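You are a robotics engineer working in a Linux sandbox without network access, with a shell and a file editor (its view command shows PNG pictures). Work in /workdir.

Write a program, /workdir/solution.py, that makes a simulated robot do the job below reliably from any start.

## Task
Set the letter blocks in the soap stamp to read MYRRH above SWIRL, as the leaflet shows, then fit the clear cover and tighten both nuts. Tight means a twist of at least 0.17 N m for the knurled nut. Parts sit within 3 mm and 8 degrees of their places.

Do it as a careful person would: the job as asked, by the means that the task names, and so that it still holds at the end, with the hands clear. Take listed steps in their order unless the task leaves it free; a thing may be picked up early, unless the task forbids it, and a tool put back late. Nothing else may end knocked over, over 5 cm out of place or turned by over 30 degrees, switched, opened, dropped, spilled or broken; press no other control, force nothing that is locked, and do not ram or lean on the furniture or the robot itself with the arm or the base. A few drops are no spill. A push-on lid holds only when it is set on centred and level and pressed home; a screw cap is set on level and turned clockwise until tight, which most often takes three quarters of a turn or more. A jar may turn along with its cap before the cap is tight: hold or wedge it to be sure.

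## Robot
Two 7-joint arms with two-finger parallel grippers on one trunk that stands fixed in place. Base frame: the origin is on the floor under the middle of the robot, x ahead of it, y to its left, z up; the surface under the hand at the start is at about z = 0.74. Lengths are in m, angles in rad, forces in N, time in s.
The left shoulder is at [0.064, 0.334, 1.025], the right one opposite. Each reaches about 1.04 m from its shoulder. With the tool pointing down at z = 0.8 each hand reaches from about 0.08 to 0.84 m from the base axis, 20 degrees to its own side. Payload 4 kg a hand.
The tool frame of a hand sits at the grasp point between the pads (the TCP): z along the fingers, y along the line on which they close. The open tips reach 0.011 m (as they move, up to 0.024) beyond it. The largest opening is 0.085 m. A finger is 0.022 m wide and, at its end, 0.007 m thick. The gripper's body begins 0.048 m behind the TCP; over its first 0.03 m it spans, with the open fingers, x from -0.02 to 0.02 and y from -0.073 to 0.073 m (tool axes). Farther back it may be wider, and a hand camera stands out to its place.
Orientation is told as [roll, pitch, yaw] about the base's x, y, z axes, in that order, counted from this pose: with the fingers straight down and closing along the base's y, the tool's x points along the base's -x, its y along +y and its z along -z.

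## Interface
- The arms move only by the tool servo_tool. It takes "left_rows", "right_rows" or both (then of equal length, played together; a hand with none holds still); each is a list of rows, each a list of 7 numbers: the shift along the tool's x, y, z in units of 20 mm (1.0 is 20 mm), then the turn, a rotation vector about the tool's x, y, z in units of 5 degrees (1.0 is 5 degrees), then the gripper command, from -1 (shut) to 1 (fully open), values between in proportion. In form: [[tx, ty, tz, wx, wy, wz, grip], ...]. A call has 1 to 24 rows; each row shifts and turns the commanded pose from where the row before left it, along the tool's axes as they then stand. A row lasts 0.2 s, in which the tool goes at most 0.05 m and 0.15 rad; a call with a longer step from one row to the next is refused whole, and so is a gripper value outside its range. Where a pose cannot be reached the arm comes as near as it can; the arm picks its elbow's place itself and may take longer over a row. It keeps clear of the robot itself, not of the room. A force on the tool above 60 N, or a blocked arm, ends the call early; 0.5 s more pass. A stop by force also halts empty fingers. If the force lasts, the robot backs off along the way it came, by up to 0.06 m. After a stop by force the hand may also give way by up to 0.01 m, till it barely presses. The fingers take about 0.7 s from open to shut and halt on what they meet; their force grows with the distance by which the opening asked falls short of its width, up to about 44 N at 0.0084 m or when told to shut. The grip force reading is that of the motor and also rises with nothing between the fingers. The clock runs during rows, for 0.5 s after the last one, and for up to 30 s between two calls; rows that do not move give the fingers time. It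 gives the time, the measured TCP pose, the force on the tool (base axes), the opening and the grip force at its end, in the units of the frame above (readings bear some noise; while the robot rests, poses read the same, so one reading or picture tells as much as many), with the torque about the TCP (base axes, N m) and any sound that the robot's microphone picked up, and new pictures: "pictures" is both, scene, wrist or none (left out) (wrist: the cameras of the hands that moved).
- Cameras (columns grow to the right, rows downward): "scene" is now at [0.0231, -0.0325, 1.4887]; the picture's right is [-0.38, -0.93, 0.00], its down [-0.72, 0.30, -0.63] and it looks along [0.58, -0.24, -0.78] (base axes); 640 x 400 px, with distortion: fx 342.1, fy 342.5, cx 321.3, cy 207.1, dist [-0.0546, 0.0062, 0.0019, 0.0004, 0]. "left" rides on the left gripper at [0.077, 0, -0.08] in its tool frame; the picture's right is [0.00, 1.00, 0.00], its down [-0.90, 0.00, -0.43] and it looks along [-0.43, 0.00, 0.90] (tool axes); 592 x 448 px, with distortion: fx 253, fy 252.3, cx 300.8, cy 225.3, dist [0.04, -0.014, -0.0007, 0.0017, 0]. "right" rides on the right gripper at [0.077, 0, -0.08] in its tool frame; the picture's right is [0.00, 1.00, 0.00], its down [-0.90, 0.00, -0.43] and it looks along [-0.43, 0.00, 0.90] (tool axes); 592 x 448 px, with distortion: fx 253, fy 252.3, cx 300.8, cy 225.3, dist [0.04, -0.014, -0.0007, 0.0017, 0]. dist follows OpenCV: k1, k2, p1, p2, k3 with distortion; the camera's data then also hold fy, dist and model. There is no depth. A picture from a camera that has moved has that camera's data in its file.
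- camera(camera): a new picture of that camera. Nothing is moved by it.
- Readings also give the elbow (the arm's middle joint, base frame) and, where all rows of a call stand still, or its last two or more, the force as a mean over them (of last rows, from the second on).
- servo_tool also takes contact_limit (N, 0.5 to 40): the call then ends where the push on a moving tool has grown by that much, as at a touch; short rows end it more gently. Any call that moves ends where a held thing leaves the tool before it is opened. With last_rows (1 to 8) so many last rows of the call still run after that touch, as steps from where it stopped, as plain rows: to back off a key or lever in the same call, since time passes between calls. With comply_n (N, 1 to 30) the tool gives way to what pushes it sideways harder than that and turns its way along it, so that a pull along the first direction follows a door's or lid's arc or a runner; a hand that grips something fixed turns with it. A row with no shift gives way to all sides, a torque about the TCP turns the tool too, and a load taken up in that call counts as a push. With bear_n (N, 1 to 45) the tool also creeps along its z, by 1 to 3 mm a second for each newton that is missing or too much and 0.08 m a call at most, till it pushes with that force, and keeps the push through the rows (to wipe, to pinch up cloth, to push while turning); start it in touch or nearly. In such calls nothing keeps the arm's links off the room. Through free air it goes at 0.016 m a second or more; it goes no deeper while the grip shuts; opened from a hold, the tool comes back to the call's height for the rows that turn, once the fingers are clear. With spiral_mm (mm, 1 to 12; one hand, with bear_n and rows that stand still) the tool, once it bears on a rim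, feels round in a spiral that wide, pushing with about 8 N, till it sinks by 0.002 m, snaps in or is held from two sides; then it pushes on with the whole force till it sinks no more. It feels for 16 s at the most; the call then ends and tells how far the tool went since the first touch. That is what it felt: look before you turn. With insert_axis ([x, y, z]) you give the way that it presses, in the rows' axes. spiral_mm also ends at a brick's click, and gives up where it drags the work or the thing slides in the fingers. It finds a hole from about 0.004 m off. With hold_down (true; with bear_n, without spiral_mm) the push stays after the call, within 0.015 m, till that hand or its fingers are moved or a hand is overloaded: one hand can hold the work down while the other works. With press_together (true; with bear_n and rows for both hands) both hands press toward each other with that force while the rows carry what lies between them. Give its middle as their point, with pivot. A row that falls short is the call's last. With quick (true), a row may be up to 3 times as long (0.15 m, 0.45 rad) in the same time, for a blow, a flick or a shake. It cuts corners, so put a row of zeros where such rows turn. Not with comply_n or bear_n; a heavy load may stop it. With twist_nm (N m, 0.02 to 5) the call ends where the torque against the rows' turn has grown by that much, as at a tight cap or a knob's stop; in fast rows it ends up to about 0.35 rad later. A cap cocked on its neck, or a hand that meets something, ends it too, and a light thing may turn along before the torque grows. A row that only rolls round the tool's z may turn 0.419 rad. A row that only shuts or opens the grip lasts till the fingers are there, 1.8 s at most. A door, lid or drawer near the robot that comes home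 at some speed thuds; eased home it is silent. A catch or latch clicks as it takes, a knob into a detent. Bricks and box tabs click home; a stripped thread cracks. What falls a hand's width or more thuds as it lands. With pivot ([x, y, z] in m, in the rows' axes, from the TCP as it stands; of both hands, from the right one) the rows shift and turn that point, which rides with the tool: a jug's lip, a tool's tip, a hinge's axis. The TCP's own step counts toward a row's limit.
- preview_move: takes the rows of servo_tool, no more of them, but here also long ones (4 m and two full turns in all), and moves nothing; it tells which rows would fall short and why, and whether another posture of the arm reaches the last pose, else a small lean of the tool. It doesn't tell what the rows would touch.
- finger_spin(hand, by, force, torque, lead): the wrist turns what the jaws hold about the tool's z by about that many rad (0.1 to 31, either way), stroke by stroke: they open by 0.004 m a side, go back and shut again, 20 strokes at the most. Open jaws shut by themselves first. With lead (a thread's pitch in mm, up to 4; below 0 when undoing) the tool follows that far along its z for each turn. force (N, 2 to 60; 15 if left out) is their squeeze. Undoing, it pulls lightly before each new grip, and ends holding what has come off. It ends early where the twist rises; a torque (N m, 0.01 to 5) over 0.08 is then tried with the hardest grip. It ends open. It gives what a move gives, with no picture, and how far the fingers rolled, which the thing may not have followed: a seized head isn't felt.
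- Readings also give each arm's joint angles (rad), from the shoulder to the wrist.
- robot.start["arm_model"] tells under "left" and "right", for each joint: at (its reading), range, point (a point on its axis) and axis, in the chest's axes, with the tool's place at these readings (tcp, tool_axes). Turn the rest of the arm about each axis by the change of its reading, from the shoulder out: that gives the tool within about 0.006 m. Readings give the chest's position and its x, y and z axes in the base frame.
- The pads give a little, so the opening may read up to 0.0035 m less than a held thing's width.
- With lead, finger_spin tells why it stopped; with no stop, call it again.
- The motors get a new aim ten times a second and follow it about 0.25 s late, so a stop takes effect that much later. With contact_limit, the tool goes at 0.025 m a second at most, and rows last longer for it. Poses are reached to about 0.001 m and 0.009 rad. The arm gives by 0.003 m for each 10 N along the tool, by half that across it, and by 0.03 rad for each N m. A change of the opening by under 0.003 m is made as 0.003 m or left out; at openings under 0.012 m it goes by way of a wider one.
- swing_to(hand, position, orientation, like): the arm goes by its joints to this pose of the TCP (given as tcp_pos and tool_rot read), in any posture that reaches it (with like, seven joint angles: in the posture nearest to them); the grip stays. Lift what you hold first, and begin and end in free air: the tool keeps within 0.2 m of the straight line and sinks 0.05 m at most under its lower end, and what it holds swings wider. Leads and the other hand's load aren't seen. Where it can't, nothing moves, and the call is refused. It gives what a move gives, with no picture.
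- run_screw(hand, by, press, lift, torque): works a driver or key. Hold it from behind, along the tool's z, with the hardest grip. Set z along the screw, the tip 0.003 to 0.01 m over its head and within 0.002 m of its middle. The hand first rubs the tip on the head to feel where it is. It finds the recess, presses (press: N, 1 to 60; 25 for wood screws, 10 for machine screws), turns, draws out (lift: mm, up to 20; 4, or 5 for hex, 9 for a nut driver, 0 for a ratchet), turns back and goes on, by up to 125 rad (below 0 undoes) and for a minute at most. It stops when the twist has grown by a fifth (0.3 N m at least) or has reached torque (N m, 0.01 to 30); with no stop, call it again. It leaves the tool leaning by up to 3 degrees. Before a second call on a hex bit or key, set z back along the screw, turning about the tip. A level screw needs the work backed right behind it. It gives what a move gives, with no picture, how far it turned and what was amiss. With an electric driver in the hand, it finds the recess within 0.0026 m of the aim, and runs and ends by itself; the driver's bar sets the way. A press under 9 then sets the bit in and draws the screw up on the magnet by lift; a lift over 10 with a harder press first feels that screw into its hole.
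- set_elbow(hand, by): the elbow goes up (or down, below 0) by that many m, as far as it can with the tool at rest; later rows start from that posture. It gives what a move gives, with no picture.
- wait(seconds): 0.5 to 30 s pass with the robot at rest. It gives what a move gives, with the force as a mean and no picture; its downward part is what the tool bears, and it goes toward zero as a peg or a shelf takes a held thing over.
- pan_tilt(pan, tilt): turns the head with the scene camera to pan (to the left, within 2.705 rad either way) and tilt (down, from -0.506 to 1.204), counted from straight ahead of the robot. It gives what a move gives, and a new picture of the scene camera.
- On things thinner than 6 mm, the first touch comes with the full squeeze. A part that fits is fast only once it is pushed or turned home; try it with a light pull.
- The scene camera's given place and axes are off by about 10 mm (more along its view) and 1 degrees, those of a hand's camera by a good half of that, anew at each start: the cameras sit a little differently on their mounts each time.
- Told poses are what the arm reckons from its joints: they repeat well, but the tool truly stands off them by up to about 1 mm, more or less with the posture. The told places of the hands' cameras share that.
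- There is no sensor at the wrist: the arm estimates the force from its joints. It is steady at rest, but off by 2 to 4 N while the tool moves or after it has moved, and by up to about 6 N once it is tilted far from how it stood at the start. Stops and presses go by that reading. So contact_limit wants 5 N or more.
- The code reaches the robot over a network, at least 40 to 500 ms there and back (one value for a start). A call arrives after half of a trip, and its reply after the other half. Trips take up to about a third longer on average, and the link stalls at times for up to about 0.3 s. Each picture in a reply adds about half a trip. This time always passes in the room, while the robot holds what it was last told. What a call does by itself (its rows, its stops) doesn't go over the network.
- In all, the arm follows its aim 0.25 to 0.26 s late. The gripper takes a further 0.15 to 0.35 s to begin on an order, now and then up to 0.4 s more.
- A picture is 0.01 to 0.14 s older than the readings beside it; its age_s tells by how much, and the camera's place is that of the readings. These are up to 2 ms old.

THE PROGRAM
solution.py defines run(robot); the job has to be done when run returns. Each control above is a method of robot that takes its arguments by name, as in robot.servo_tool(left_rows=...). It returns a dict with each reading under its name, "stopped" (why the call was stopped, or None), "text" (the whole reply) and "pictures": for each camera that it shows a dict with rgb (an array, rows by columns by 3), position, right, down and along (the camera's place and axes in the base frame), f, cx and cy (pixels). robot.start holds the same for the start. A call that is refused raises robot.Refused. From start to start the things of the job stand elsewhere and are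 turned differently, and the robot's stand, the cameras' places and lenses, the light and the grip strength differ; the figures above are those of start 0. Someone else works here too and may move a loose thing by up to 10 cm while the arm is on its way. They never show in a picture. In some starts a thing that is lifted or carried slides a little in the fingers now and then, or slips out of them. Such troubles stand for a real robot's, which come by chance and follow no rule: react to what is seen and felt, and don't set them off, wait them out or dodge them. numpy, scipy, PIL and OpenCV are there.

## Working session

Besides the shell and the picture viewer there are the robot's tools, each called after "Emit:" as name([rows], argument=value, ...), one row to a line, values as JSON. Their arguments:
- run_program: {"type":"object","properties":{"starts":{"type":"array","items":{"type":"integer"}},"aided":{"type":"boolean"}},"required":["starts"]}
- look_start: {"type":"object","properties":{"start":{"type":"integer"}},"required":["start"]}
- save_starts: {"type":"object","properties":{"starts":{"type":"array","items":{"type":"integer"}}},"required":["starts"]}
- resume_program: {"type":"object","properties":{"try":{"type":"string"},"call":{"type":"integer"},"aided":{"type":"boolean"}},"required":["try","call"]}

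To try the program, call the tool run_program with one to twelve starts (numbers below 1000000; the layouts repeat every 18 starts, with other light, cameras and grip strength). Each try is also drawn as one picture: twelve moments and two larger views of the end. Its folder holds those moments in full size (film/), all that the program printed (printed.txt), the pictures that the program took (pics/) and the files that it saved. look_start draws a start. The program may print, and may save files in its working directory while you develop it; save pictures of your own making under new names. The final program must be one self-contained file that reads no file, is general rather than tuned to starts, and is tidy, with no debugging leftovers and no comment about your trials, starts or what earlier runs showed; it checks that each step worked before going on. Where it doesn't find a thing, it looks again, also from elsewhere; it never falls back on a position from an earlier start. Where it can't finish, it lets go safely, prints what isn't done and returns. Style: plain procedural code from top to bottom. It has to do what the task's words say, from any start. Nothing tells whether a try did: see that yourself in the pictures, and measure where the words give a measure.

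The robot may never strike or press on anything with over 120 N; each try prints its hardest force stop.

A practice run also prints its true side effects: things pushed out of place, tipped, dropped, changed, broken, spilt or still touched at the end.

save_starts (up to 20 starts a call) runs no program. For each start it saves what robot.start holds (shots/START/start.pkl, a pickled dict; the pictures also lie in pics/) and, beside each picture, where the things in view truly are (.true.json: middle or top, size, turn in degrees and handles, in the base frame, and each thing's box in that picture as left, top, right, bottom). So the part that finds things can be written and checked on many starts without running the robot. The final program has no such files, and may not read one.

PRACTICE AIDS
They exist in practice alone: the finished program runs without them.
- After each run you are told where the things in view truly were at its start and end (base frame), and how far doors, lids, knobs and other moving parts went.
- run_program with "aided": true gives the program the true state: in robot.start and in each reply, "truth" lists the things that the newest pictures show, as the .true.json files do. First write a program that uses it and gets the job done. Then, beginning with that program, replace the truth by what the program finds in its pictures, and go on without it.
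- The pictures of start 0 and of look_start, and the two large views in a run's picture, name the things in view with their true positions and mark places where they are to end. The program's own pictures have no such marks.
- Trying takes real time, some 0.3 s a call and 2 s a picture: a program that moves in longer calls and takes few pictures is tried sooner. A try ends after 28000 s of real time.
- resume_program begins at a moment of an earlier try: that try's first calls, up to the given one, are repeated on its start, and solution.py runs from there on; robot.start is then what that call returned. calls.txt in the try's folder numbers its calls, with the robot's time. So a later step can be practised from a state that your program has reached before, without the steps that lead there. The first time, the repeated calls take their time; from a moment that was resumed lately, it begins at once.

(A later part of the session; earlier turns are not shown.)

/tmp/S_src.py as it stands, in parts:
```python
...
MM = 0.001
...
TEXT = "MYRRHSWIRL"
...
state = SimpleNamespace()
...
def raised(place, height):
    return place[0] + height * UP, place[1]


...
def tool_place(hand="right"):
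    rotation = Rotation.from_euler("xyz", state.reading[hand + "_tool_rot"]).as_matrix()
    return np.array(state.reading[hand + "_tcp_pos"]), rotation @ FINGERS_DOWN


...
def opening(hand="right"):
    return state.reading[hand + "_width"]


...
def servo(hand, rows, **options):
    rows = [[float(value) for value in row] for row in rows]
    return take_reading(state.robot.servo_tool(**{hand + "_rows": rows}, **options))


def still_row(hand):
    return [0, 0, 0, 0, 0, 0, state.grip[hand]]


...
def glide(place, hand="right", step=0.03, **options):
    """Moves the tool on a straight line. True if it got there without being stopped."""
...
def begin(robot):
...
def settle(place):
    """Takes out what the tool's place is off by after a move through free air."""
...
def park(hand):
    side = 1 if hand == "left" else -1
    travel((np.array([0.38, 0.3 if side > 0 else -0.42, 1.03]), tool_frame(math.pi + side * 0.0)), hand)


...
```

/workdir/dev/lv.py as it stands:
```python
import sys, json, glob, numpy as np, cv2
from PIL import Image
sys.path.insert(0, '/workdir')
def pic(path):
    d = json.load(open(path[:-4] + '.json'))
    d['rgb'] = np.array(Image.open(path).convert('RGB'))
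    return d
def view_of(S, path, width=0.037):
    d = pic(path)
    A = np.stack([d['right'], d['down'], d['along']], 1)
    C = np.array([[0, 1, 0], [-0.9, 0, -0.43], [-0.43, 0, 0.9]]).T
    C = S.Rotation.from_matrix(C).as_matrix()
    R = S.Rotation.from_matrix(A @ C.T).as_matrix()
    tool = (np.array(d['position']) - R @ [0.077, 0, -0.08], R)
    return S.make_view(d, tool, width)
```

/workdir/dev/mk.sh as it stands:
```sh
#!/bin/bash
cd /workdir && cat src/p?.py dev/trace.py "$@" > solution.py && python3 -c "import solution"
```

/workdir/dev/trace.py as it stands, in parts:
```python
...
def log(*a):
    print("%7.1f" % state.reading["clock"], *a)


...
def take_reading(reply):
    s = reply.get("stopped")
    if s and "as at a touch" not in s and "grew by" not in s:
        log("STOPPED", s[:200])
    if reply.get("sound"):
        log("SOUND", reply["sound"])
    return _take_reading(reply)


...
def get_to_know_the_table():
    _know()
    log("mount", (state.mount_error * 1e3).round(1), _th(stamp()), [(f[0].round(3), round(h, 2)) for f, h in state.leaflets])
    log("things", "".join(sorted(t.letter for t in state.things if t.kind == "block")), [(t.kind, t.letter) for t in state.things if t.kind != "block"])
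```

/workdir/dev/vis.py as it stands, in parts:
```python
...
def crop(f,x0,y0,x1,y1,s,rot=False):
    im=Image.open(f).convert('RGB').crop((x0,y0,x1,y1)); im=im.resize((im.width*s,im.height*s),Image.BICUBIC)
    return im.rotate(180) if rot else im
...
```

```bash
cd /workdir && cut -c1-200 runs/020_start0/printed.txt | head -120; ls runs/020_start0 runs/020_start0/pics | head -30; cat dev/mont.py
```

```text
   84.7 mount [ 2.5 -3.1 -3.   0.2 14.7 13.2] body   [ 0.4873 -0.2632  0.759 ] 158 [(array([ 0.776, -0.252,  0.74 ]), np.float64(0.21))]
   84.7 things HILMRRRSWY [('nut', ''), ('cover', ''), ('spare', 'N'), ('spare', 'T'), ('spare', 'U'), ('nut', ''), ('fallen', '')]
   84.7 >set_block M
   84.7 >take block M  [ 0.6813 -0.1958  0.7685] 167 turn 3.14 lean 0.00 room 0.013
  109.0 refit 1.0 296 [0.0002 0.0001]
  112.7 above [0.3 0.2 0.1]
  112.7 STOPPED stopped in row 11 (right hand): the force on the tool changed by as much as was asked; the commanded pose now lies on the row's line, as far along as the tool got
  116.0 down [ 0.8 -0.2 -0.4] [-0.1, -0.1, 2.4]
  120.3 refit 0.98 282 [0.0005 0.0032]
  120.3 check 0 ('M', 0.93, array([-0.4,  0.6,  0. ]))
  120.3 >set_block Y
  120.3 >take block Y  [ 0.7349 -0.3761  0.7685] 17 turn 0.00 lean 0.00 room 0.028
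Trying again: the fingers did not close on the part as they should
  149.3 >set_block Y
  149.3 >take block Y  [ 0.7336 -0.3751  0.7685] 17 turn 0.00 lean 0.00 room 0.029
  151.7 >take block Y  [ 0.6683 -0.4406  0.7685] 18 turn 0.00 lean 0.00 room 0.017
  172.4 refit 1.0 201 [0.0001 0.0012]
  178.4 above [ 0.5 -0.7  0.2]
  178.4 STOPPED stopped in row 5 (right hand): the force on the tool changed by as much as was asked; the commanded pose now lies on the row's line, as far along as the tool got
  180.4 down [ 0.7 -0.6 13.4] [1.4, -0.6, 0.1]
  199.0 spiral [ 0.4  3.8 -0.2] None
  203.7 refit 1.0 202 [0.0023 0.0184]
  203.7 check 1 ('Y', 0.95, array([-0.4, -0.4,  0. ]))
  203.7 >set_block R
  203.7 >take block R  [ 0.4851 -0.5463  0.7685] -84 turn 3.14 lean 0.00 room 0.039
  227.3 refit 1.0 237 [0.0002 0.0013]
  231.0 above [ 0.1 -0.2 -0. ]
  231.0 STOPPED stopped in row 5 (right hand): the force on the tool changed by as much as was asked; the commanded pose now lies on the row's line, as far along as the tool got
  233.0 down [ 0.4 -0.1 13.9] [1.5, -1.3, 0.6]
  251.3 spiral [-2.8 -0.6  0.2] None
  256.1 refit 1.0 202 [0.003  0.0084]
  256.1 check 2 ('R', 0.95, array([0.4, 0.1, 0. ]))
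  256.1 >set_block R
  256.1 >take block R  [ 0.7428 -0.4572  0.7685] 25 turn 0.00 lean 0.00 room 0.020
  290.0 refit 1.0 228 [0.0005 0.0013]
  293.8 above [ 0.1 -0.1 -0.3]
  293.8 STOPPED stopped in row 11 (right hand): the force on the tool changed by as much as was asked; the commanded pose now lies on the row's line, as far along as the tool got
  297.3 down [ 0.1 -0.3 -0.6] [1.6, 0.2, 0.9]
  301.6 refit 1.0 211 [0.0008 0.0061]
  301.6 check 3 ('R', 0.95, array([-0.4,  0.3,  0. ]))
  301.6 >set_block H
  301.6 >take block H  [ 0.4173 -0.1732  0.7685] -96 turn 3.14 lean 0.00 room 0.015
  332.4 refit 1.0 165 [0.0009 0.0003]
  338.5 above [-0.   0.6  0.5]
  338.5 STOPPED stopped in row 4 (right hand): the force on the tool changed by as much as was asked; the commanded pose now lies on the row's line, as far along as the tool got
  340.2 down [-0.   0.4 15. ] [1.1, 1.3, 0.3]
  340.2 STOPPED stopped in row 4 (right hand): it sank and bears again, or is held from two sides; the commanded pose is now the measured one
  345.4 spiral [-0.7  2.7  0.9] stopped in row 4 (right hand): it sank and bears again, or is held from two sides; the commanded pose is now the measured one
  349.7 refit 1.0 146 [0.001  0.0076]
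  349.7 check 4 ('H', 0.97, array([-0.1,  0.1,  0. ]))
  349.7 >set_block S
  349.7 >take block S  [ 0.3564 -0.4321  0.7685] -53 turn 0.00 lean 0.00 room 0.085
  388.2 refit 1.0 126 [0.0011 0.0034]
  394.4 above [-0.7  0.9 -0.8]
  394.4 STOPPED stopped in row 11 (right hand): the force on the tool changed by as much as was asked; the commanded pose now lies on the row's line, as far along as the tool got
  397.6 down [-0.7  0.1  0.2] [0.7, -0.6, 1.9]
  401.9 refit 0.97 172 [0.0008 0.0111]
  401.9 check 5 ('S', 0.92, array([-0.5,  0.1,  0. ]))
  401.9 >set_block W
  401.9 >take block W  [ 0.7076 -0.5656  0.7685] 43 turn 3.14 lean 0.00 room 0.047
  423.9 refit 1.0 179 [0.0005 0.002 ]
  427.8 above [-0.  -0.1 -0.4]
  427.8 STOPPED stopped in row 11 (right hand): the force on the tool changed by as much as was asked; the commanded pose now lies on the row's line, as far along as the tool got
  431.0 down [0.4 0.  1.3] [-1.1, 1.2, 1.2]
  435.1 refit 1.0 174 [0.0005 0.0041]
  435.1 check 6 ('W', 0.92, array([-0.1,  0.3,  0. ]))
  435.1 >set_block I
  435.1 >take block I  [ 0.6878 -0.1519  0.7685] -100 turn 0.00 lean 0.00 room 0.022
  457.9 refit 0.99 131 [0.0005 0.0037]
  461.7 above [-0.2 -0.1 -0.1]
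  461.7 STOPPED stopped in row 11 (right hand): the force on the tool changed by as much as was asked; the commanded pose now lies on the row's line, as far along as the tool got
  465.1 down [-0.1 -0.4  1.3] [0.9, 0.6, 1.0]
  469.4 refit 0.96 145 [0.0013 0.0086]
  469.4 check 7 ('I', 0.95, array([-0.3,  0. ,  0. ]))
  469.4 >set_block R
  469.4 >take block R  [ 0.7008 -0.6492  0.7685] 121 turn 0.00 lean 0.00 room 0.062
  490.2 refit 0.98 139 [0.0004 0.0004]
  496.4 above [ 0.7 -0.7 -0.4]
  496.4 STOPPED stopped in row 4 (right hand): the force on the tool changed by as much as was asked; the commanded pose now lies on the row's line, as far along as the tool got
  498.1 down [ 0.6 -0.5 14.6] [-0.4, 2.1, 1.3]
  516.7 spiral [-1.5  3.1  0.3] None
  521.5 refit 0.95 130 [0.0035 0.0139]
  521.5 check 8 ('R', 0.94, array([ 0.8, -0.5,  0. ]))
  521.5 >set_block L
  521.5 >take block L  [ 0.7221 -0.2007  0.7685] -142 turn 0.00 lean 0.00 room 0.019
  540.3 refit 1.0 127 [0.0004 0.0001]
  546.5 above [ 0.2 -0.9  0.3]
  546.5 STOPPED stopped in row 4 (right hand): the force on the tool changed by as much as was asked; the commanded pose now lies on the row's line, as far along as the tool got
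  548.2 down [ 0.3 -0.8 16.7] [0.0, 0.4, 0.4]
Trying again: the block did not go into its socket
  548.2 >put_down 0.0285
  554.7 STOPPED stopped in row 7 (right hand): the force on the tool changed by as much as was asked; the commanded pose now lies on the row's line, as far along as the tool got
  567.3 >set_block L
  567.3 >take block L  [ 0.401  -0.3215  0.7685] 149 turn 0.00 lean 0.00 room 0.025
  588.2 refit 0.99 127 [0.0006 0.0007]
  592.1 above [-0.2 -0.2  0.1]
  592.1 STOPPED stopped in row 11 (right hand): the force on the tool changed by as much as was asked; the commanded pose now lies on the row's line, as far along as the tool got
  595.4 down [ 0.2 -0.6  1.1] [1.7, 1.5, 0.6]
  599.7 refit 0.95 125 [0.0009 0.0082]
  599.7 check 9 ('L', 0.95, array([ 0.3, -0.1,  0. ]))
  599.7 >take cover   [ 0.6181 -0.3022  0.746 ] 88 turn 0.00 lean 0.00 room 0.023
  618.9 refit 0.94 100 [0.0015 0.0007]
  623.6 above [-0.8 -0.5 -0.7]
  623.6 STOPPED stopped in row 15 (right hand): the force on the tool changed by as much as was asked; the commanded pose now lies on the row's line, as far along as the tool got
  627.8 down [-0.2 -0.4 -0.1] [0.4, 1.2, 0.1]
  632.4 refit 0.86 91 [0.0006 0.0082]
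  632.4 cover (0.85, array([-0.8,  2. ,  0. ]))
  632.4 >take nut   [ 0.4749 -0.3556  0.756 ] 0 turn 2.09 lean 0.00 room 0.013
  650.0 refit 0.84 72 [0.0008 0.001 ]
  665.5 left 0.0056 [1.9, 2.1, -1.2]
  665.5 refit 0.82 70 [0.0001 0.0023]
  670.2 above [-0.8 -0.5 -0.2]
  670.2 STOPPED stopped in row 8 (right hand): the force on the tool changed by as much as was asked; the commanded pose now lies on the row's line, as far along as the tool got
  673.0 down [-0.4 -0.5  1.1] [-0.2, 0.6, 0.3]
  732.1 spin 732.1 12.497 None [ 0.5349 -0.291   0.8184] -1.716
  793.3 spin 793.3 12.497 None [ 0.5339 -0.2926  0.8141] -1.689
  855.0 spin 855.0 12.497 None [ 0.5337 -0.2926  0.8133] -1.663
  856.4 STOPPED the twist at the wrist rose to the torque asked for
  871.6 spin 871.6 0.646 the twist at the wrist rose to the torque asked for [ 0.5331 -0.2931  0.8118] -1.473
  871.6 STOPPED the twist at the wrist rose to the torque asked for
runs/020_start0:
calls.txt
film
film.png
pics
printed.txt
solution.py

runs/020_start0/pics:
000_left.json
000_left.png
000_right.json
000_right.png
000_scene.json
000_scene.png
005_right.json
005_right.png
007_right.json
007_right.png
010_right.json
010_right.png
012_right.json
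012_right.png
015_right.json
015_right.png
017_right.json
017_right.png
020_right.json
020_right.png
022_right.json
import sys
from PIL import Image
out=sys.argv[1]; cols=int(sys.argv[2]); sc=float(sys.argv[3]); fs=sys.argv[4:]
ims=[Image.open(f).convert('RGB') for f in fs]
ims=[im.resize((int(im.width*sc),int(im.height*sc)),Image.LANCZOS) for im in ims]
w=max(i.width for i in ims);h=max(i.height for i in ims)
W=Image.new('RGB',(w*cols,h*((len(ims)+cols-1)//cols)))
for i,im in enumerate(ims): W.paste(im,((i%cols)*w,(i//cols)*h))
W.save(out)
```

View /workdir/start0/pics/000_scene.png

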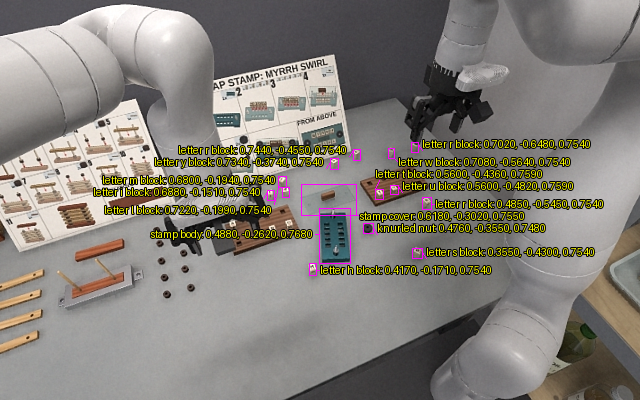

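```bash
cd /workdir && ls runs/020_start0/pics/*_right.png | sed 's/.*pics.//' | tr '\n' ' '; python3 dev/inhand.py; sed -n 30,75p runs/020_start0/calls.txt | cut -c1-170
```

```text
000_right.png 005_right.png 007_right.png 010_right.png 012_right.png 015_right.png 017_right.png 020_right.png 022_right.png 025_right.png 028_right.png 031_right.png 034_right.png 037_right.png 040_right.png 044_right.png 052_right.png 060_right.png 064_right.png 073_right.png 077_right.png 084_right.png 095_right.png 098_right.png 106_right.png 114_right.png 118_right.png 125_right.png 131_right.png 135_right.png 142_right.png 151_right.png 157_right.png 164_right.png 173_right.png 176_right.png 183_right.png 189_right.png 193_right.png 199_right.png 206_right.png 209_right.png 216_right.png 226_right.png 229_right.png 235_right.png 248_right.png 252_right.png 258_right.png 264_right.png 267_right.png 274_right.png 282_right.png 285_right.png 292_right.png 297_right.png 314_right.png 322_right.png 333_right.png 338_right.png 344_right.png 357_right.png 361_right.png 367_right.png 380_right.png 383_right.png 390_right.png 403_right.png 406_right.png 412_right.png 426_right.png 429_right.png 435_right.png 449_right.png 052 M 3 0.86 [-1.87 -0.42] | xy [-1.85 -0.39] 0.882 | xyz [-1.14 -0.41 -0.77] | xyzp [ 1.01 -0.44 -3.14 43.15] 0.888 toolrot [-0.001  0.002]
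084 Y 0 0.87 [-1.34 -0.48] | xy [-1.34 -0.48] 0.876 | xyz [-2.32 -0.58  1.18] | xyzp [-1.46 -0.51  0.12 54.02] 0.886 toolrot [0.004 0.003]
106 R 3 0.89 [-3.   -0.43] | xy [-3.05 -0.4 ] 0.893 | xyz [-1.48 -0.4  -1.67] | xyzp [-0.88 -0.39 -2.36 29.52] 0.9 toolrot [-0.001 -0.001]
125 R 0 0.88 [-2.58 -0.52] | xy [-2.61 -0.55] 0.873 | xyz [-1.56 -0.46 -1.24] | xyzp [-1.36 -0.45 -1.47 10.32] 0.875 toolrot [-0.001  0.001]
142 H 3 0.86 [-3.   -0.27] | xy [-0.06 -0.19] 0.224 | xyz [-17.71   0.42  21.42] | xyzp [-2.98 -0.27 -0.16 27.91] 0.885 toolrot [-0.002  0.001]
164 S 0 0.88 [-0.71 -0.55] | xy [-0.73 -0.59] 0.891 | xyz [-0.19 -0.56 -0.64] | xyzp [ 0.53 -0.5  -1.54 33.2 ] 0.894 toolrot [ 0.002 -0.002]
183 W 3 0.85 [-0.64 -0.31] | xy [-0.61 -0.31] 0.867 | xyz [-0.13 -0.31 -0.54] | xyzp [-0.31 -0.31 -0.34 -4.51] 0.867 toolrot [0. 0.]
199 I 0 0.88 [-0.36 -0.56] | xy [-0.38 -0.57] 0.893 | xyz [-1.04 -0.64  0.81] | xyzp [ 0.63 -0.45 -1.25 67.04] 0.897 toolrot [-0. -0.]
216 R 0 0.87 [-2.73 -0.47] | xy [-2.75 -0.49] 0.885 | xyz [-1.77 -0.43 -1.16] | xyzp [-1.4  -0.4  -1.6  29.05] 0.889 toolrot [-0.002  0.002]
235 L 0 0.87 [ 1.35 -0.43] | xy [ 1.28 -0.42] 0.883 | xyz [-0.3  -0.59  1.94] | xyzp [ -1.26  -0.69   3.15 -23.84] 0.888 toolrot [0.006 0.002]
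258 L 0 0.88 [-2.06 -0.59] | xy [-2.12 -0.61] 0.889 | xyz [-2.46 -0.64  0.41] | xyzp [ -2.75  -0.66   0.75 -25.57] 0.889 toolrot [-0.001  0.002]
30 93.8 s servo_tool
31 97.2 s swing_to
32 97.7 s camera
33 100.2 s servo_tool
34 102.4 s servo_tool
35 103.9 s servo_tool
36 105.9 s servo_tool
37 109.0 s swing_to
38 109.4 s camera
39 112.7 s servo_tool
40 116.0 s servo_tool
41 117.5 s servo_tool
42 119.1 s servo_tool
43 120.3 s servo_tool
44 120.8 s camera
45 122.8 s servo_tool
46 139.2 s swing_to
47 139.7 s camera
48 142.0 s servo_tool
49 144.2 s servo_tool
50 145.7 s servo_tool
51 147.5 s servo_tool
52 149.3 s servo_tool
53 150.5 s servo_tool
54 151.7 s swing_to
55 152.2 s camera
56 154.1 s servo_tool
57 156.2 s swing_to
58 156.7 s camera
59 159.0 s servo_tool
60 161.2 s servo_tool
61 163.0 s servo_tool
62 164.9 s servo_tool
63 172.4 s swing_to
64 172.8 s camera
65 176.1 s servo_tool
66 177.3 s servo_tool
67 178.4 s servo_tool
68 180.4 s servo_tool
69 199.0 s servo_tool
70 201.0 s servo_tool
71 202.6 s servo_tool
72 203.7 s servo_tool
73 204.2 s camera
74 206.2 s servo_tool
75 208.6 s swing_to
```

```bash
cd /workdir && P=runs/020_start0/pics; python3 - <<'E'
from PIL import Image
P='runs/020_start0/pics/'
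ims=[Image.open(P+n+'_right.png').crop((220,170,380,330)).resize((480,480),Image.LANCZOS) for n in '052 106 142 199 235 216'.split()]
W=Image.new('RGB',(480*3,960))
for i,im in enumerate(ims): W.paste(im,((i%3)*480,(i//3)*480))
W.save('dev/m.png')
E
python3 dev/mont.py dev/m2.png 3 0.8 $P/044_right.png $P/052_right.png $P/060_right.png $P/098_right.png $P/106_right.png $P/114_right.png
```

```text
(no output)
```

View /workdir/dev/m2.png

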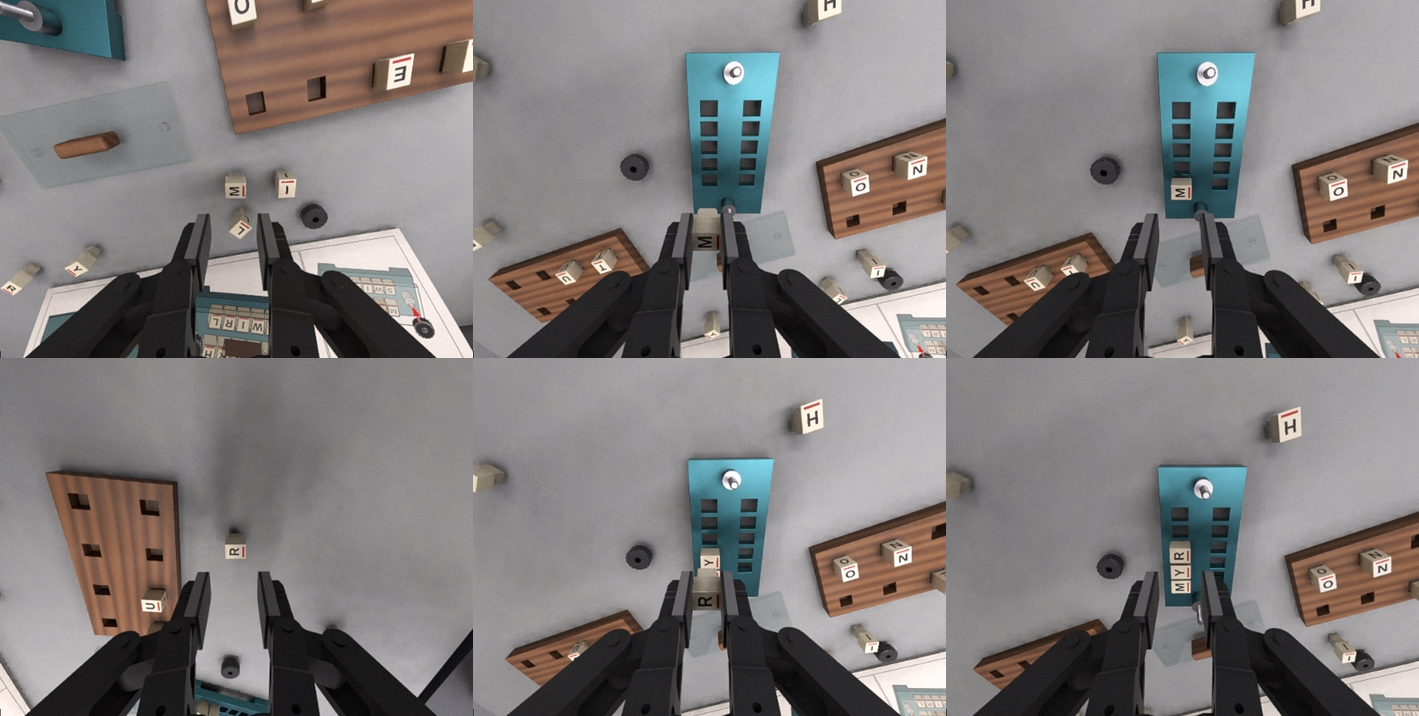

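View /workdir/dev/m.png

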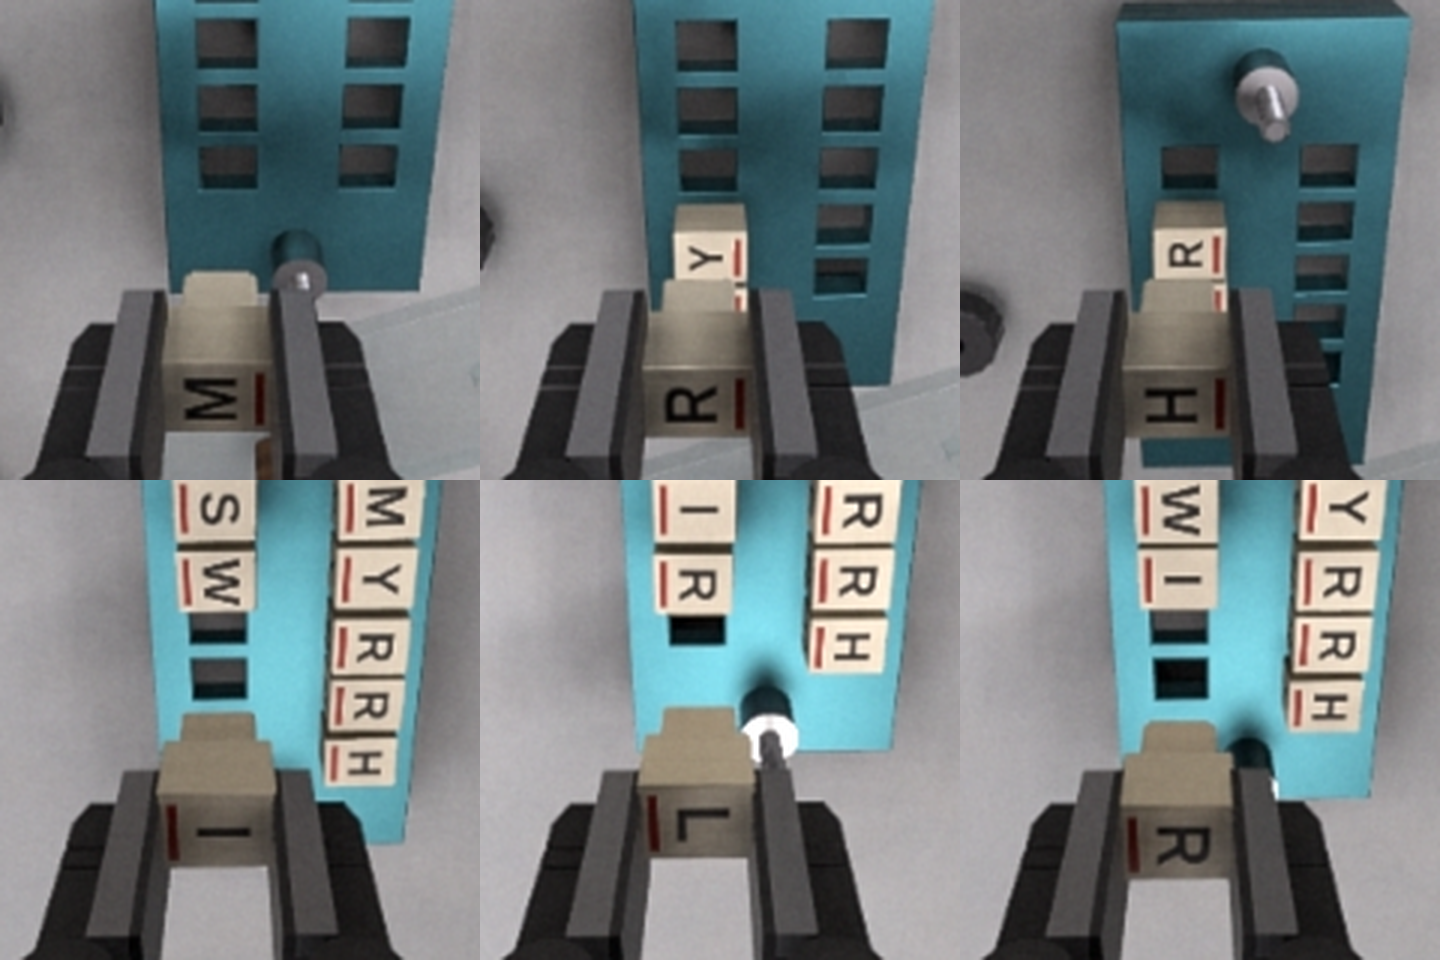

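```bash
cd /workdir && python3 - <<'E'
s=open('dev/trace.py').read()
s=s.replace('''if s and "as at a touch" not in s and "grew by" not in s:''','''if s and not any(w in s for w in ("as at a touch", "grew by", "changed by as much", "twist at the wrist rose", "it sank and bears")):''')
s+='''

import pickle as _pickle
_carry_out = carry_out


def _dump():
    d = {k: v for k, v in vars(state).items() if k != "robot"}
    d["reading"] = {k: v for k, v in d["reading"].items() if k not in ("pictures", "truth")}
    import zlib
    open("state_%06.1f.pkl" % state.reading["clock"], "wb").write(zlib.compress(_pickle.dumps(d)))


def carry_out(step, *arguments):
    _dump()
    return _carry_out(step, *arguments)


_look = look
_looks = []


def look():
    import sys
    view = _look()
    _looks.append(dict(who=sys._getframe(1).f_code.co_name, clock=state.reading["clock"], tool=tool_place(), width=opening(), mount=state.mount_error,
                       body=state.body, filled=list(state.filled), covered=state.covered, nutted=list(state.nutted),
                       load=state.load and dict(kind=state.load.thing.kind, letter=state.load.thing.letter, hold=state.load.hold, place=state.load.thing.place)))
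    _pickle.dump(_looks, open("looks.pkl", "wb"))
    return view
'''
open('dev/trace.py','w').write(s)
E
cat > dev/x1.py <<'E'

_take0 = take
def take(thing, grasp):
    ok = _take0(thing, grasp)
    if ok:
        look()
        glide(raised(state.aim["right"], 0.015), step=0.008)
        look()
    return ok

def lower_home(tool, entry):
    above = raised(tool, entry + 6 * MM)
    if glide(above, step=0.006, contact_limit=8):
        settle(above)
        look()
        log("above", ((tool_place()[0] - above[0]) / MM).round(1))
        glide(raised(tool, -3 * MM), step=0.002, contact_limit=6)
    log("down", ((tool_place()[0] - tool[0]) / MM).round(1), state.reading["right_wrist_force"])
    if 3 * MM < tool_place()[0][2] - tool[0][2] < entry + 6 * MM:
        reply = servo("right", [still_row("right")] * 4, bear_n=8, spiral_mm=3)
        state.aim["right"] = tool_place()
        log("spiral", ((tool_place()[0] - tool[0]) / MM).round(1))
    look()
    return tool_place()[0][2] - tool[0][2] < 3 * MM

def run(robot):
    begin(robot)
    try:
        park("left")
        get_to_know_the_table()
        for slot in range(len(TEXT)):
            carry_out(set_block, slot)
        carry_out(fit_cover)
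    except GiveUp as reason:
        print("Not done:", reason)
E
dev/mk.sh dev/x1.py
```

```text
(no output)
```

Emit:
run_program(starts=[0,4,13])

```text
start 0: the program ran to its end; ended at 1037 s after 428 calls; force stops 0; side effects: none; picture: runs/021_start0/film.png
truly, at the start (base frame, m): stamp body middle [0.488, -0.262, 0.768], turned -21.0 degrees; letter m block middle [0.68, -0.194, 0.754], turned 168.0 degrees; letter y block middle [0.734, -0.374, 0.754], turned 18.0 degrees; letter r block middle [0.744, -0.455, 0.754], turned 25.0 degrees; letter r block middle [0.702, -0.648, 0.754], turned 122.0 degrees; letter h block middle [0.417, -0.171, 0.754], turned -96.0 degrees; letter s block middle [0.355, -0.43, 0.754], turned -54.0 degrees; letter w block middle [0.708, -0.564, 0.754], turned 44.0 degrees; letter i block middle [0.688, -0.151, 0.754], turned -100.0 degrees; letter r block middle [0.485, -0.545, 0.754], turned -85.0 degrees; letter l block middle [0.722, -0.199, 0.754], turned -143.0 degrees; stamp cover middle [0.618, -0.302, 0.755], turned -91.0 degrees; knurled nut middle [0.737, -0.125, 0.748], turned 18.0 degrees; knurled nut middle [0.476, -0.355, 0.748], turned -34.0 degrees; letter t block middle [0.56, -0.436, 0.759], turned -90.0 degrees; letter u block middle [0.56, -0.482, 0.759], turned -90.0 degrees
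truly, at the end (base frame, m): stamp body middle [0.474, -0.26, 0.768], turned -19.0 degrees; letter m block middle [0.5, -0.287, 0.76], turned 161.0 degrees; letter y block middle [0.484, -0.282, 0.76], turned 161.0 degrees; letter r block middle [0.464, -0.237, 0.76], turned 161.0 degrees; letter r block middle [0.453, -0.271, 0.76], turned 161.0 degrees; letter h block middle [0.437, -0.266, 0.76], turned 161.0 degrees; letter s block middle [0.511, -0.254, 0.76], turned 161.0 degrees; letter w block middle [0.496, -0.248, 0.76], turned 161.0 degrees; letter i block middle [0.48, -0.243, 0.76], turned 161.0 degrees; letter r block middle [0.469, -0.276, 0.76], turned 161.0 degrees; letter l block middle [0.449, -0.232, 0.76], turned 160.0 degrees; stamp cover middle [0.474, -0.26, 0.79], turned -19.0 degrees; knurled nut middle [0.737, -0.125, 0.748], turned 18.0 degrees; knurled nut middle [0.476, -0.355, 0.748], turned -34.0 degrees; letter o block middle [0.56, -0.164, 0.759], turned -90.0 degrees; letter n block middle [0.56, -0.118, 0.759], turned -90.0 degrees
4.1 refit 0.99 154 [0.0007 0.0023]
  650.2 above [-0.5  0.3 -0. ]
  654.1 down [-0.3  0.2  2. ] [1.4, 1.0, 0.4]
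  659.2 refit 0.97 151 [0.0012 0.0014]
  659.2 check 7 ('I', 0.94, array([-0.4,  0.1,  0. ]))
  659.2 >set_block R
  659.2 >raise_block fallen  top [0.7832 0.1247 0.748 ] 176
  668.5 >search [ 0.574 -0.308  0.86 ]
  674.1 >raise_block fallen  face [ 0.5575 -0.3416  0.749 ] -7
  677.0 >take fallen  face [ 0.5582 -0.3414  0.749 ] -8 turn 3.14 lean 0.00 room 0.011
  682.3 >raise_block fallen  top [ 0.5538 -0.3407  0.748 ] -100
  685.7 >take fallen  face [ 0.5579 -0.3415  0.749 ] -8 turn 3.14 lean 0.00 room 0.010
  690.8 >search [ 0.558 -0.341  0.749]
  694.2 >raise_block fallen  face [ 0.5579 -0.3415  0.749 ] -8
  697.1 >take fallen  face [ 0.5579 -0.3415  0.749 ] -8 turn 3.14 lean 0.00 room 0.010
  711.2 >put_down 0.009
  732.9 >raise_block fallen  face [ 0.4002 -0.3407  0.749 ] -30
  735.4 >take fallen  face [ 0.4002 -0.3406  0.749 ] -30 turn 0.00 lean 0.87 room 0.011
  743.3 >search [ 0.4   -0.341  0.749]
  749.6 >raise_block fallen  face [ 0.4003 -0.3406  0.749 ] -30
  752.1 >take fallen  face [ 0.4002 -0.3407  0.749 ] -30 turn 0.00 lean 0.87 room 0.011
  768.5 >put_down 0.0205
  795.3 >take block R  [ 0.3997 -0.3203  0.7685] -29 turn 3.14 lean 0.00 room 0.025
  826.3 refit 1.0 126 [0.0011 0.0033]
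  832.4 above [0.3 0.  0.2]
  835.0 down [ 0.1 -0.6 14.7] [1.6, 0.7, 0.5]
  839.7 spiral [-1.6  0.6  0.8]
  844.7 refit 0.94 122 [0.0007 0.0087]
  844.7 check 8 ('R', 0.94, array([-0. ,  0.1,  0. ]))
  844.7 >set_block L
  844.7 >take block L  [ 0.7222 -0.2006  0.7685] -142 turn 3.14 lean 0.00 room 0.036
  890.8 refit 1.0 105 [0.0002 0.003 ]
  894.5 above [ 0.1 -0.1  0.3]
  897.1 down [ 0.2 -0.4 15.5] [0.2, -0.3, -0.4]
  903.4 spiral [-4.8  0.1  1.6]
  908.4 refit 0.99 81 [0.0036 0.0247]
  908.4 check 9 ('L', 0.94, array([-0.2, -0.2,  0. ]))
  908.4 >take cover   [ 0.6179 -0.3023  0.746 ] 89 turn 3.14 lean 0.00 room 0.025
  930.8 refit 0.98 106 [0.0051 0.0007]
  933.3 refit 0.97 106 [0.0001 0.0006]
  935.7 above [-0.1  0.1 -0.4]
  940.1 down [ 0.3 -0.5  6.8] [3.2, 0.3, 1.5]
  957.6 spiral [1.9 3.1 6. ]
Trying again: the cover did not go over the studs
  957.6 >put_down 0.006
  999.6 >take cover   [ 0.3792 -0.4212  0.746 ] 150 turn 0.00 lean 0.00 room 0.068
 1021.6 refit 0.95 102 [0.0011 0.0051]
 1026.3 above [ 0.7  0.4 -0.4]
 1031.2 down [0.3 0.2 0.6] [1.3, 0.6, 2.4]
 1036.2 refit 0.88 94 [0.0003 0.0027]
 1036.2 cover (0.85, array([-0.8,  2.2,  0. ]))

start 4: the program ran to its end; ended at 1376 s after 856 calls; force stops 0; side effects: none; picture: runs/021_start4/film.png
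truly, at the start (base frame, m): stamp body middle [0.538, -0.408, 0.768], turned -90.0 degrees; letter m block middle [0.421, -0.211, 0.754], turned -12.0 degrees; letter y block middle [0.456, -0.539, 0.754], turned -124.0 degrees; letter r block middle [0.405, -0.727, 0.754], turned -15.0 degrees; letter r block middle [0.454, -0.432, 0.754], turned -84.0 degrees; letter h block middle [0.697, -0.243, 0.754], turned -39.0 degrees; letter s block middle [0.532, -0.719, 0.749], turned -57.0 degrees; letter w block middle [0.672, -0.638, 0.754], turned -43.0 degrees; letter i block middle [0.471, -0.111, 0.754], turned -46.0 degrees; letter r block middle [0.724, -0.668, 0.754], turned -72.0 degrees; letter l block middle [0.431, -0.322, 0.754], turned -95.0 degrees; stamp cover middle [0.646, -0.403, 0.755], turned -92.0 degrees; knurled nut middle [0.634, -0.054, 0.748], turned -70.0 degrees; knurled nut middle [0.689, -0.709, 0.748], turned -101.0 degrees; spacer ring middle [0.491, 0.013, 0.745], turned -90.0 degrees; spacer ring middle [0.496, 0.07, 0.745], turned -90.0 degrees
truly, at the end (base frame, m): stamp body middle [0.528, -0.399, 0.768], turned -89.0 degrees; letter m block middle [0.511, -0.432, 0.76], turned 91.0 degrees; letter y block middle [0.511, -0.416, 0.76], turned 91.0 degrees; letter r block middle [0.546, -0.383, 0.76], turned 91.0 degrees; letter r block middle [0.51, -0.4, 0.76], turned 91.0 degrees; letter h block middle [0.51, -0.367, 0.76], turned 91.0 degrees; letter s block middle [0.547, -0.432, 0.76], turned 91.0 degrees; letter w block middle [0.547, -0.416, 0.76], turned 91.0 degrees; letter i block middle [0.546, -0.399, 0.76], turned 91.0 degrees; letter r block middle [0.51, -0.383, 0.76], turned 91.0 degrees; letter l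 block middle [0.546, -0.366, 0.76], turned 89.0 degrees; stamp cover middle [0.528, -0.399, 0.79], turned -89.0 degrees; knurled nut middle [0.634, -0.054, 0.748], turned -70.0 degrees; knurled nut middle [0.689, -0.709, 0.748], turned -101.0 degrees; letter t block middle [0.551, -0.532, 0.759], turned -93.0 degrees; letter o block middle [0.56, -0.264, 0.759], turned -90.0 degrees
3   0.749 ] -146 turn 4.71 lean 0.00 room 0.006
 1099.0 >put_down 0.009
 1125.5 >raise_block fallen  face [ 0.4413 -0.2593  0.749 ] 120
 1127.4 >take fallen  face [ 0.4415 -0.2594  0.749 ] 120 turn 0.00 lean 0.87 room 0.036
 1145.8 >put_down 0.0205
 1169.8 >take block S  [ 0.4403 -0.26    0.7685] -179 turn 0.00 lean 0.00 room 0.027
 1185.9 refit 1.0 140 [0.0065 0.0008]
 1187.0 refit 1.0 127 [0.0003 0.    ]
 1191.4 above [-0.1  0.4  0.1]
 1194.3 down [ 0.  -0.1  0.9] [-2.6, -0.1, 1.5]
 1197.9 refit 0.99 157 [0.0001 0.0006]
 1197.9 check 5 ('S', 0.94, array([-0.6, -0.2,  0. ]))
 1197.9 >set_block W
 1197.9 >take block W  [ 0.6716 -0.6392  0.7685] -43 turn 3.14 lean 0.00 room 0.034
 1217.7 refit 0.98 180 [0.0007 0.0002]
 1222.2 above [ 0.6  0.  -0.1]
 1223.8 down [ 1.4  0.3 15.5] [0.1, 1.4, 0.7]
 1231.0 spiral [-0.7  4.6  0.4]
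 1234.4 refit 1.0 175 [0.0029 0.0048]
 1234.4 check 6 ('W', 0.94, array([ 0. , -0.5,  0. ]))
 1234.4 >set_block I
 1234.4 >take block I  [ 0.4709 -0.1127  0.7685] -46 turn 0.00 lean 0.00 room 0.045
 1256.0 refit 1.0 130 [0.0002 0.0007]
 1258.8 above [-0.2 -0.2 -0.4]
 1262.0 down [-0.7  0.2  0.7] [-0.5, -0.1, -0.3]
 1265.9 refit 0.99 145 [0.0006 0.0024]
 1265.9 check 7 ('I', 0.95, array([-0.7,  0.1,  0. ]))
 1265.9 >set_block R
 1265.9 >take block R  [ 0.4046 -0.7285  0.7685] -14 turn 3.14 lean 0.00 room 0.102
 1285.7 refit 1.0 125 [0.0003 0.0007]
 1289.5 above [-0.1 -0.1 -0.3]
 1292.6 down [-0.1  0.3  0. ] [-0.6, -0.7, 0.8]
 1296.3 refit 1.0 133 [0.0005 0.0037]
 1296.3 check 8 ('R', 0.96, array([-0.1, -0.1,  0. ]))
 1296.3 >set_block L
 1296.3 >take block L  [ 0.4312 -0.3234  0.7685] -95 turn 0.00 lean 0.00 room 0.037
 1307.5 STOPPED stopped (right hand): the held thing left the tool; the commanded pose is now the measured one
Trying again: the part slipped out of the fingers
 1311.9 >set_block L
 1311.9 >search [ 0.447 -0.331  0.847]
 1315.6 >take block L  [ 0.4471 -0.3284  0.7685] -116 turn 0.00 lean 0.00 room 0.027
 1337.6 refit 1.0 127 [0.0002 0.001 ]
 1340.4 above [ 0.1 -0.2 -0.4]
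 1342.2 down [-0.1  0.  14.4] [-1.8, -0.4, -1.7]
 1348.5 spiral [-4.   3.2  0.4]
 1351.9 refit 1.0 124 [0.0035 0.0248]
 1351.9 check 9 ('L', 0.96, array([-0.4,  0.1,  0. ]))
 1351.9 >take cover   [ 0.6462 -0.4044  0.746 ] 88 turn 0.00 lean 0.00 room 0.046
 1365.7 refit 0.95 105 [0.0005 0.0001]
 1368.7 above [-0.3 -0.1 -1. ]
 1372.9 down [ 0.3 -0.4  0.5] [0.7, -1.1, 0.6]
 1376.3 refit 1.0 102 [0.0001 0.0001]
 1376.3 cover (0.85, array([-0.9,  1.7,  0. ]))

start 13: the program ran to its end; ended at 650 s after 372 calls; force stops 0; side effects: none; picture: runs/021_start13/film.png
truly, at the start (base frame, m): stamp body middle [0.435, -0.223, 0.768], turned -132.0 degrees; letter m block middle [0.747, -0.009, 0.754], turned -26.0 degrees; letter y block middle [0.461, -0.469, 0.754], turned 32.0 degrees; letter r block middle [0.494, -0.345, 0.754], turned 176.0 degrees; letter r block middle [0.721, -0.457, 0.754], turned -68.0 degrees; letter h block middle [0.791, -0.002, 0.754], turned -150.0 degrees; letter s block middle [0.635, -0.587, 0.754], turned -60.0 degrees; letter w block middle [0.494, -0.533, 0.754], turned -146.0 degrees; letter i block middle [0.537, -0.287, 0.754], turned 15.0 degrees; letter r block middle [0.496, -0.062, 0.754], turned -61.0 degrees; letter l block middle [0.708, -0.033, 0.754], turned -131.0 degrees; stamp cover middle [0.637, -0.244, 0.755], turned 47.0 degrees; knurled nut middle [0.421, -0.059, 0.748], turned 130.0 degrees; knurled nut middle [0.692, -0.37, 0.748], turned 115.0 degrees; dowelled rail middle [0.578, 0.37, 0.799], turned -90.0 degrees; dish slat middle [0.508, 0.57, 0.744], turned -87.0 degrees
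truly, at the end (base frame, m): stamp body middle [0.414, -0.217, 0.768], turned -135.0 degrees; letter m block middle [0.379, -0.228, 0.76], turned 45.0 degrees; letter y block middle [0.39, -0.216, 0.76], turned 45.0 degrees; letter r block middle [0.402, -0.205, 0.76], turned 45.0 degrees; letter r block middle [0.438, -0.219, 0.76], turned 44.0 degrees; letter h block middle [0.425, -0.181, 0.76], turned 45.0 degrees; letter s block middle [0.404, -0.253, 0.76], turned 45.0 degrees; letter w block middle [0.416, -0.242, 0.76], turned 45.0 degrees; letter i block middle [0.427, -0.23, 0.76], turned 46.0 degrees; letter r block middle [0.413, -0.193, 0.76], turned 45.0 degrees; letter l block middle [0.45, -0.207, 0.76], turned 44.0 degrees; stamp cover middle [0.415, -0.217, 0.79], turned 45.0 degrees; knurled nut middle [0.421, -0.059, 0.748], turned 130.0 degrees; knurled nut middle [0.692, -0.37, 0.748], turned 115.0 degrees; letter o block middle [0.56, -0.114, 0.759], turned -90.0 degrees; letter n block middle [0.56, -0.068, 0.759], turned -90.0 degrees
efit 1.0 203 [0.0013 0.    ]
  409.6 above [-0.4  0.1 -0.1]
  411.4 down [ 0.1  0.5 15. ] [-2.0, -1.7, 2.2]
  417.2 spiral [-3.5 -0.6  1.1]
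  420.7 refit 1.0 195 [0.0024 0.0269]
  420.7 check 5 ('S', 0.96, array([ 0.5, -0.4,  0. ]))
  420.7 >set_block W
  420.7 >take block W  [ 0.4939 -0.5314  0.7685] -147 turn 0.00 lean 0.00 room 0.026
  432.7 STOPPED stopped (right hand): the held thing left the tool; the commanded pose is now the measured one
Trying again: the part slipped out of the fingers
  438.9 >set_block W
  438.9 >search [ 0.495 -0.444  0.849]
  441.0 >take block W  [ 0.4988 -0.4499  0.7685] 167 turn 0.00 lean 0.00 room 0.030
  461.0 refit 0.99 127 [0.0027 0.0062]
  463.9 above [-0.2  0.3  0.4]
  465.7 down [ 0.2 -0.  14.8] [-1.4, -0.1, 3.4]
  471.5 spiral [-4.9 -1.4  0.8]
  475.4 refit 1.0 154 [0.003  0.0215]
  475.4 check 6 ('W', 0.95, array([-0.2,  0.3,  0. ]))
  475.4 >set_block I
  475.4 >take block I  [ 0.5402 -0.2864  0.7685] 13 turn 0.00 lean 0.00 room 0.019
  489.2 refit 1.0 125 [0.0015 0.0002]
  493.0 above [ 0.3 -0.  -0.8]
  494.7 down [ 0.3 -0.  16.1] [-0.5, -0.7, 1.1]
  512.7 spiral [-1.9  2.9  2.1]
  517.1 refit 1.0 127 [0.0042 0.0252]
  517.1 check 7 ('I', 0.95, array([0.1, 0.2, 0. ]))
  517.1 >set_block R
  517.1 >take block R  [ 0.7237 -0.4551  0.7685] -68 turn 3.14 lean 0.00 room 0.015
  537.3 refit 1.0 124 [0.0002 0.0002]
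  540.2 above [ 0.2  0.3 -0.1]
  541.8 down [ 0.7  0.3 16.1] [-1.9, -0.1, 2.1]
  547.4 spiral [-3.7 -1.   4.5]
Trying again: the block did not go into its socket
  547.4 >put_down 0.0285
  560.0 >set_block R
  560.0 >take block R  [ 0.4603 -0.3002  0.7685] 29 turn 3.14 lean 0.00 room 0.026
  574.2 refit 0.98 123 [0.0012 0.0011]
  578.8 above [-0.4  0.6  0.4]
  581.8 down [-0.1  0.4  2.7] [-0.1, 0.1, 1.6]
  585.4 refit 0.98 128 [0.0006 0.0015]
  585.4 check 8 ('R', 0.96, array([-0.1,  0.2,  0. ]))
  585.4 >set_block L
  585.4 >take block L  [ 0.7084 -0.0307  0.7685] -132 turn 0.00 lean 0.00 room 0.030
  608.9 refit 1.0 125 [0.0004 0.0006]
  613.5 above [0.9 0.8 1.4]
  615.6 down [ 0.7  1.1 14.6] [-0.7, 0.0, 0.4]
  621.4 spiral [-3.9 -0.8  0.4]
  625.0 refit 1.0 122 [0.0025 0.0163]
  625.0 check 9 ('L', 0.95, array([-0.3, -0.2,  0. ]))
  625.0 >take cover   [ 0.6385 -0.2447  0.746 ] 46 turn 0.00 lean 0.00 room 0.078
  640.0 refit 0.98 96 [0.0008 0.0004]
  642.4 above [-0.2 -0.1  0.6]
  646.6 down [0.8 0.3 0.1] [-1.7, -1.1, 3.1]
  650.1 refit 0.99 98 [0.0004 0.0011]
  650.1 cover (0.9, array([ 0.8, -2.3,  0. ]))
```

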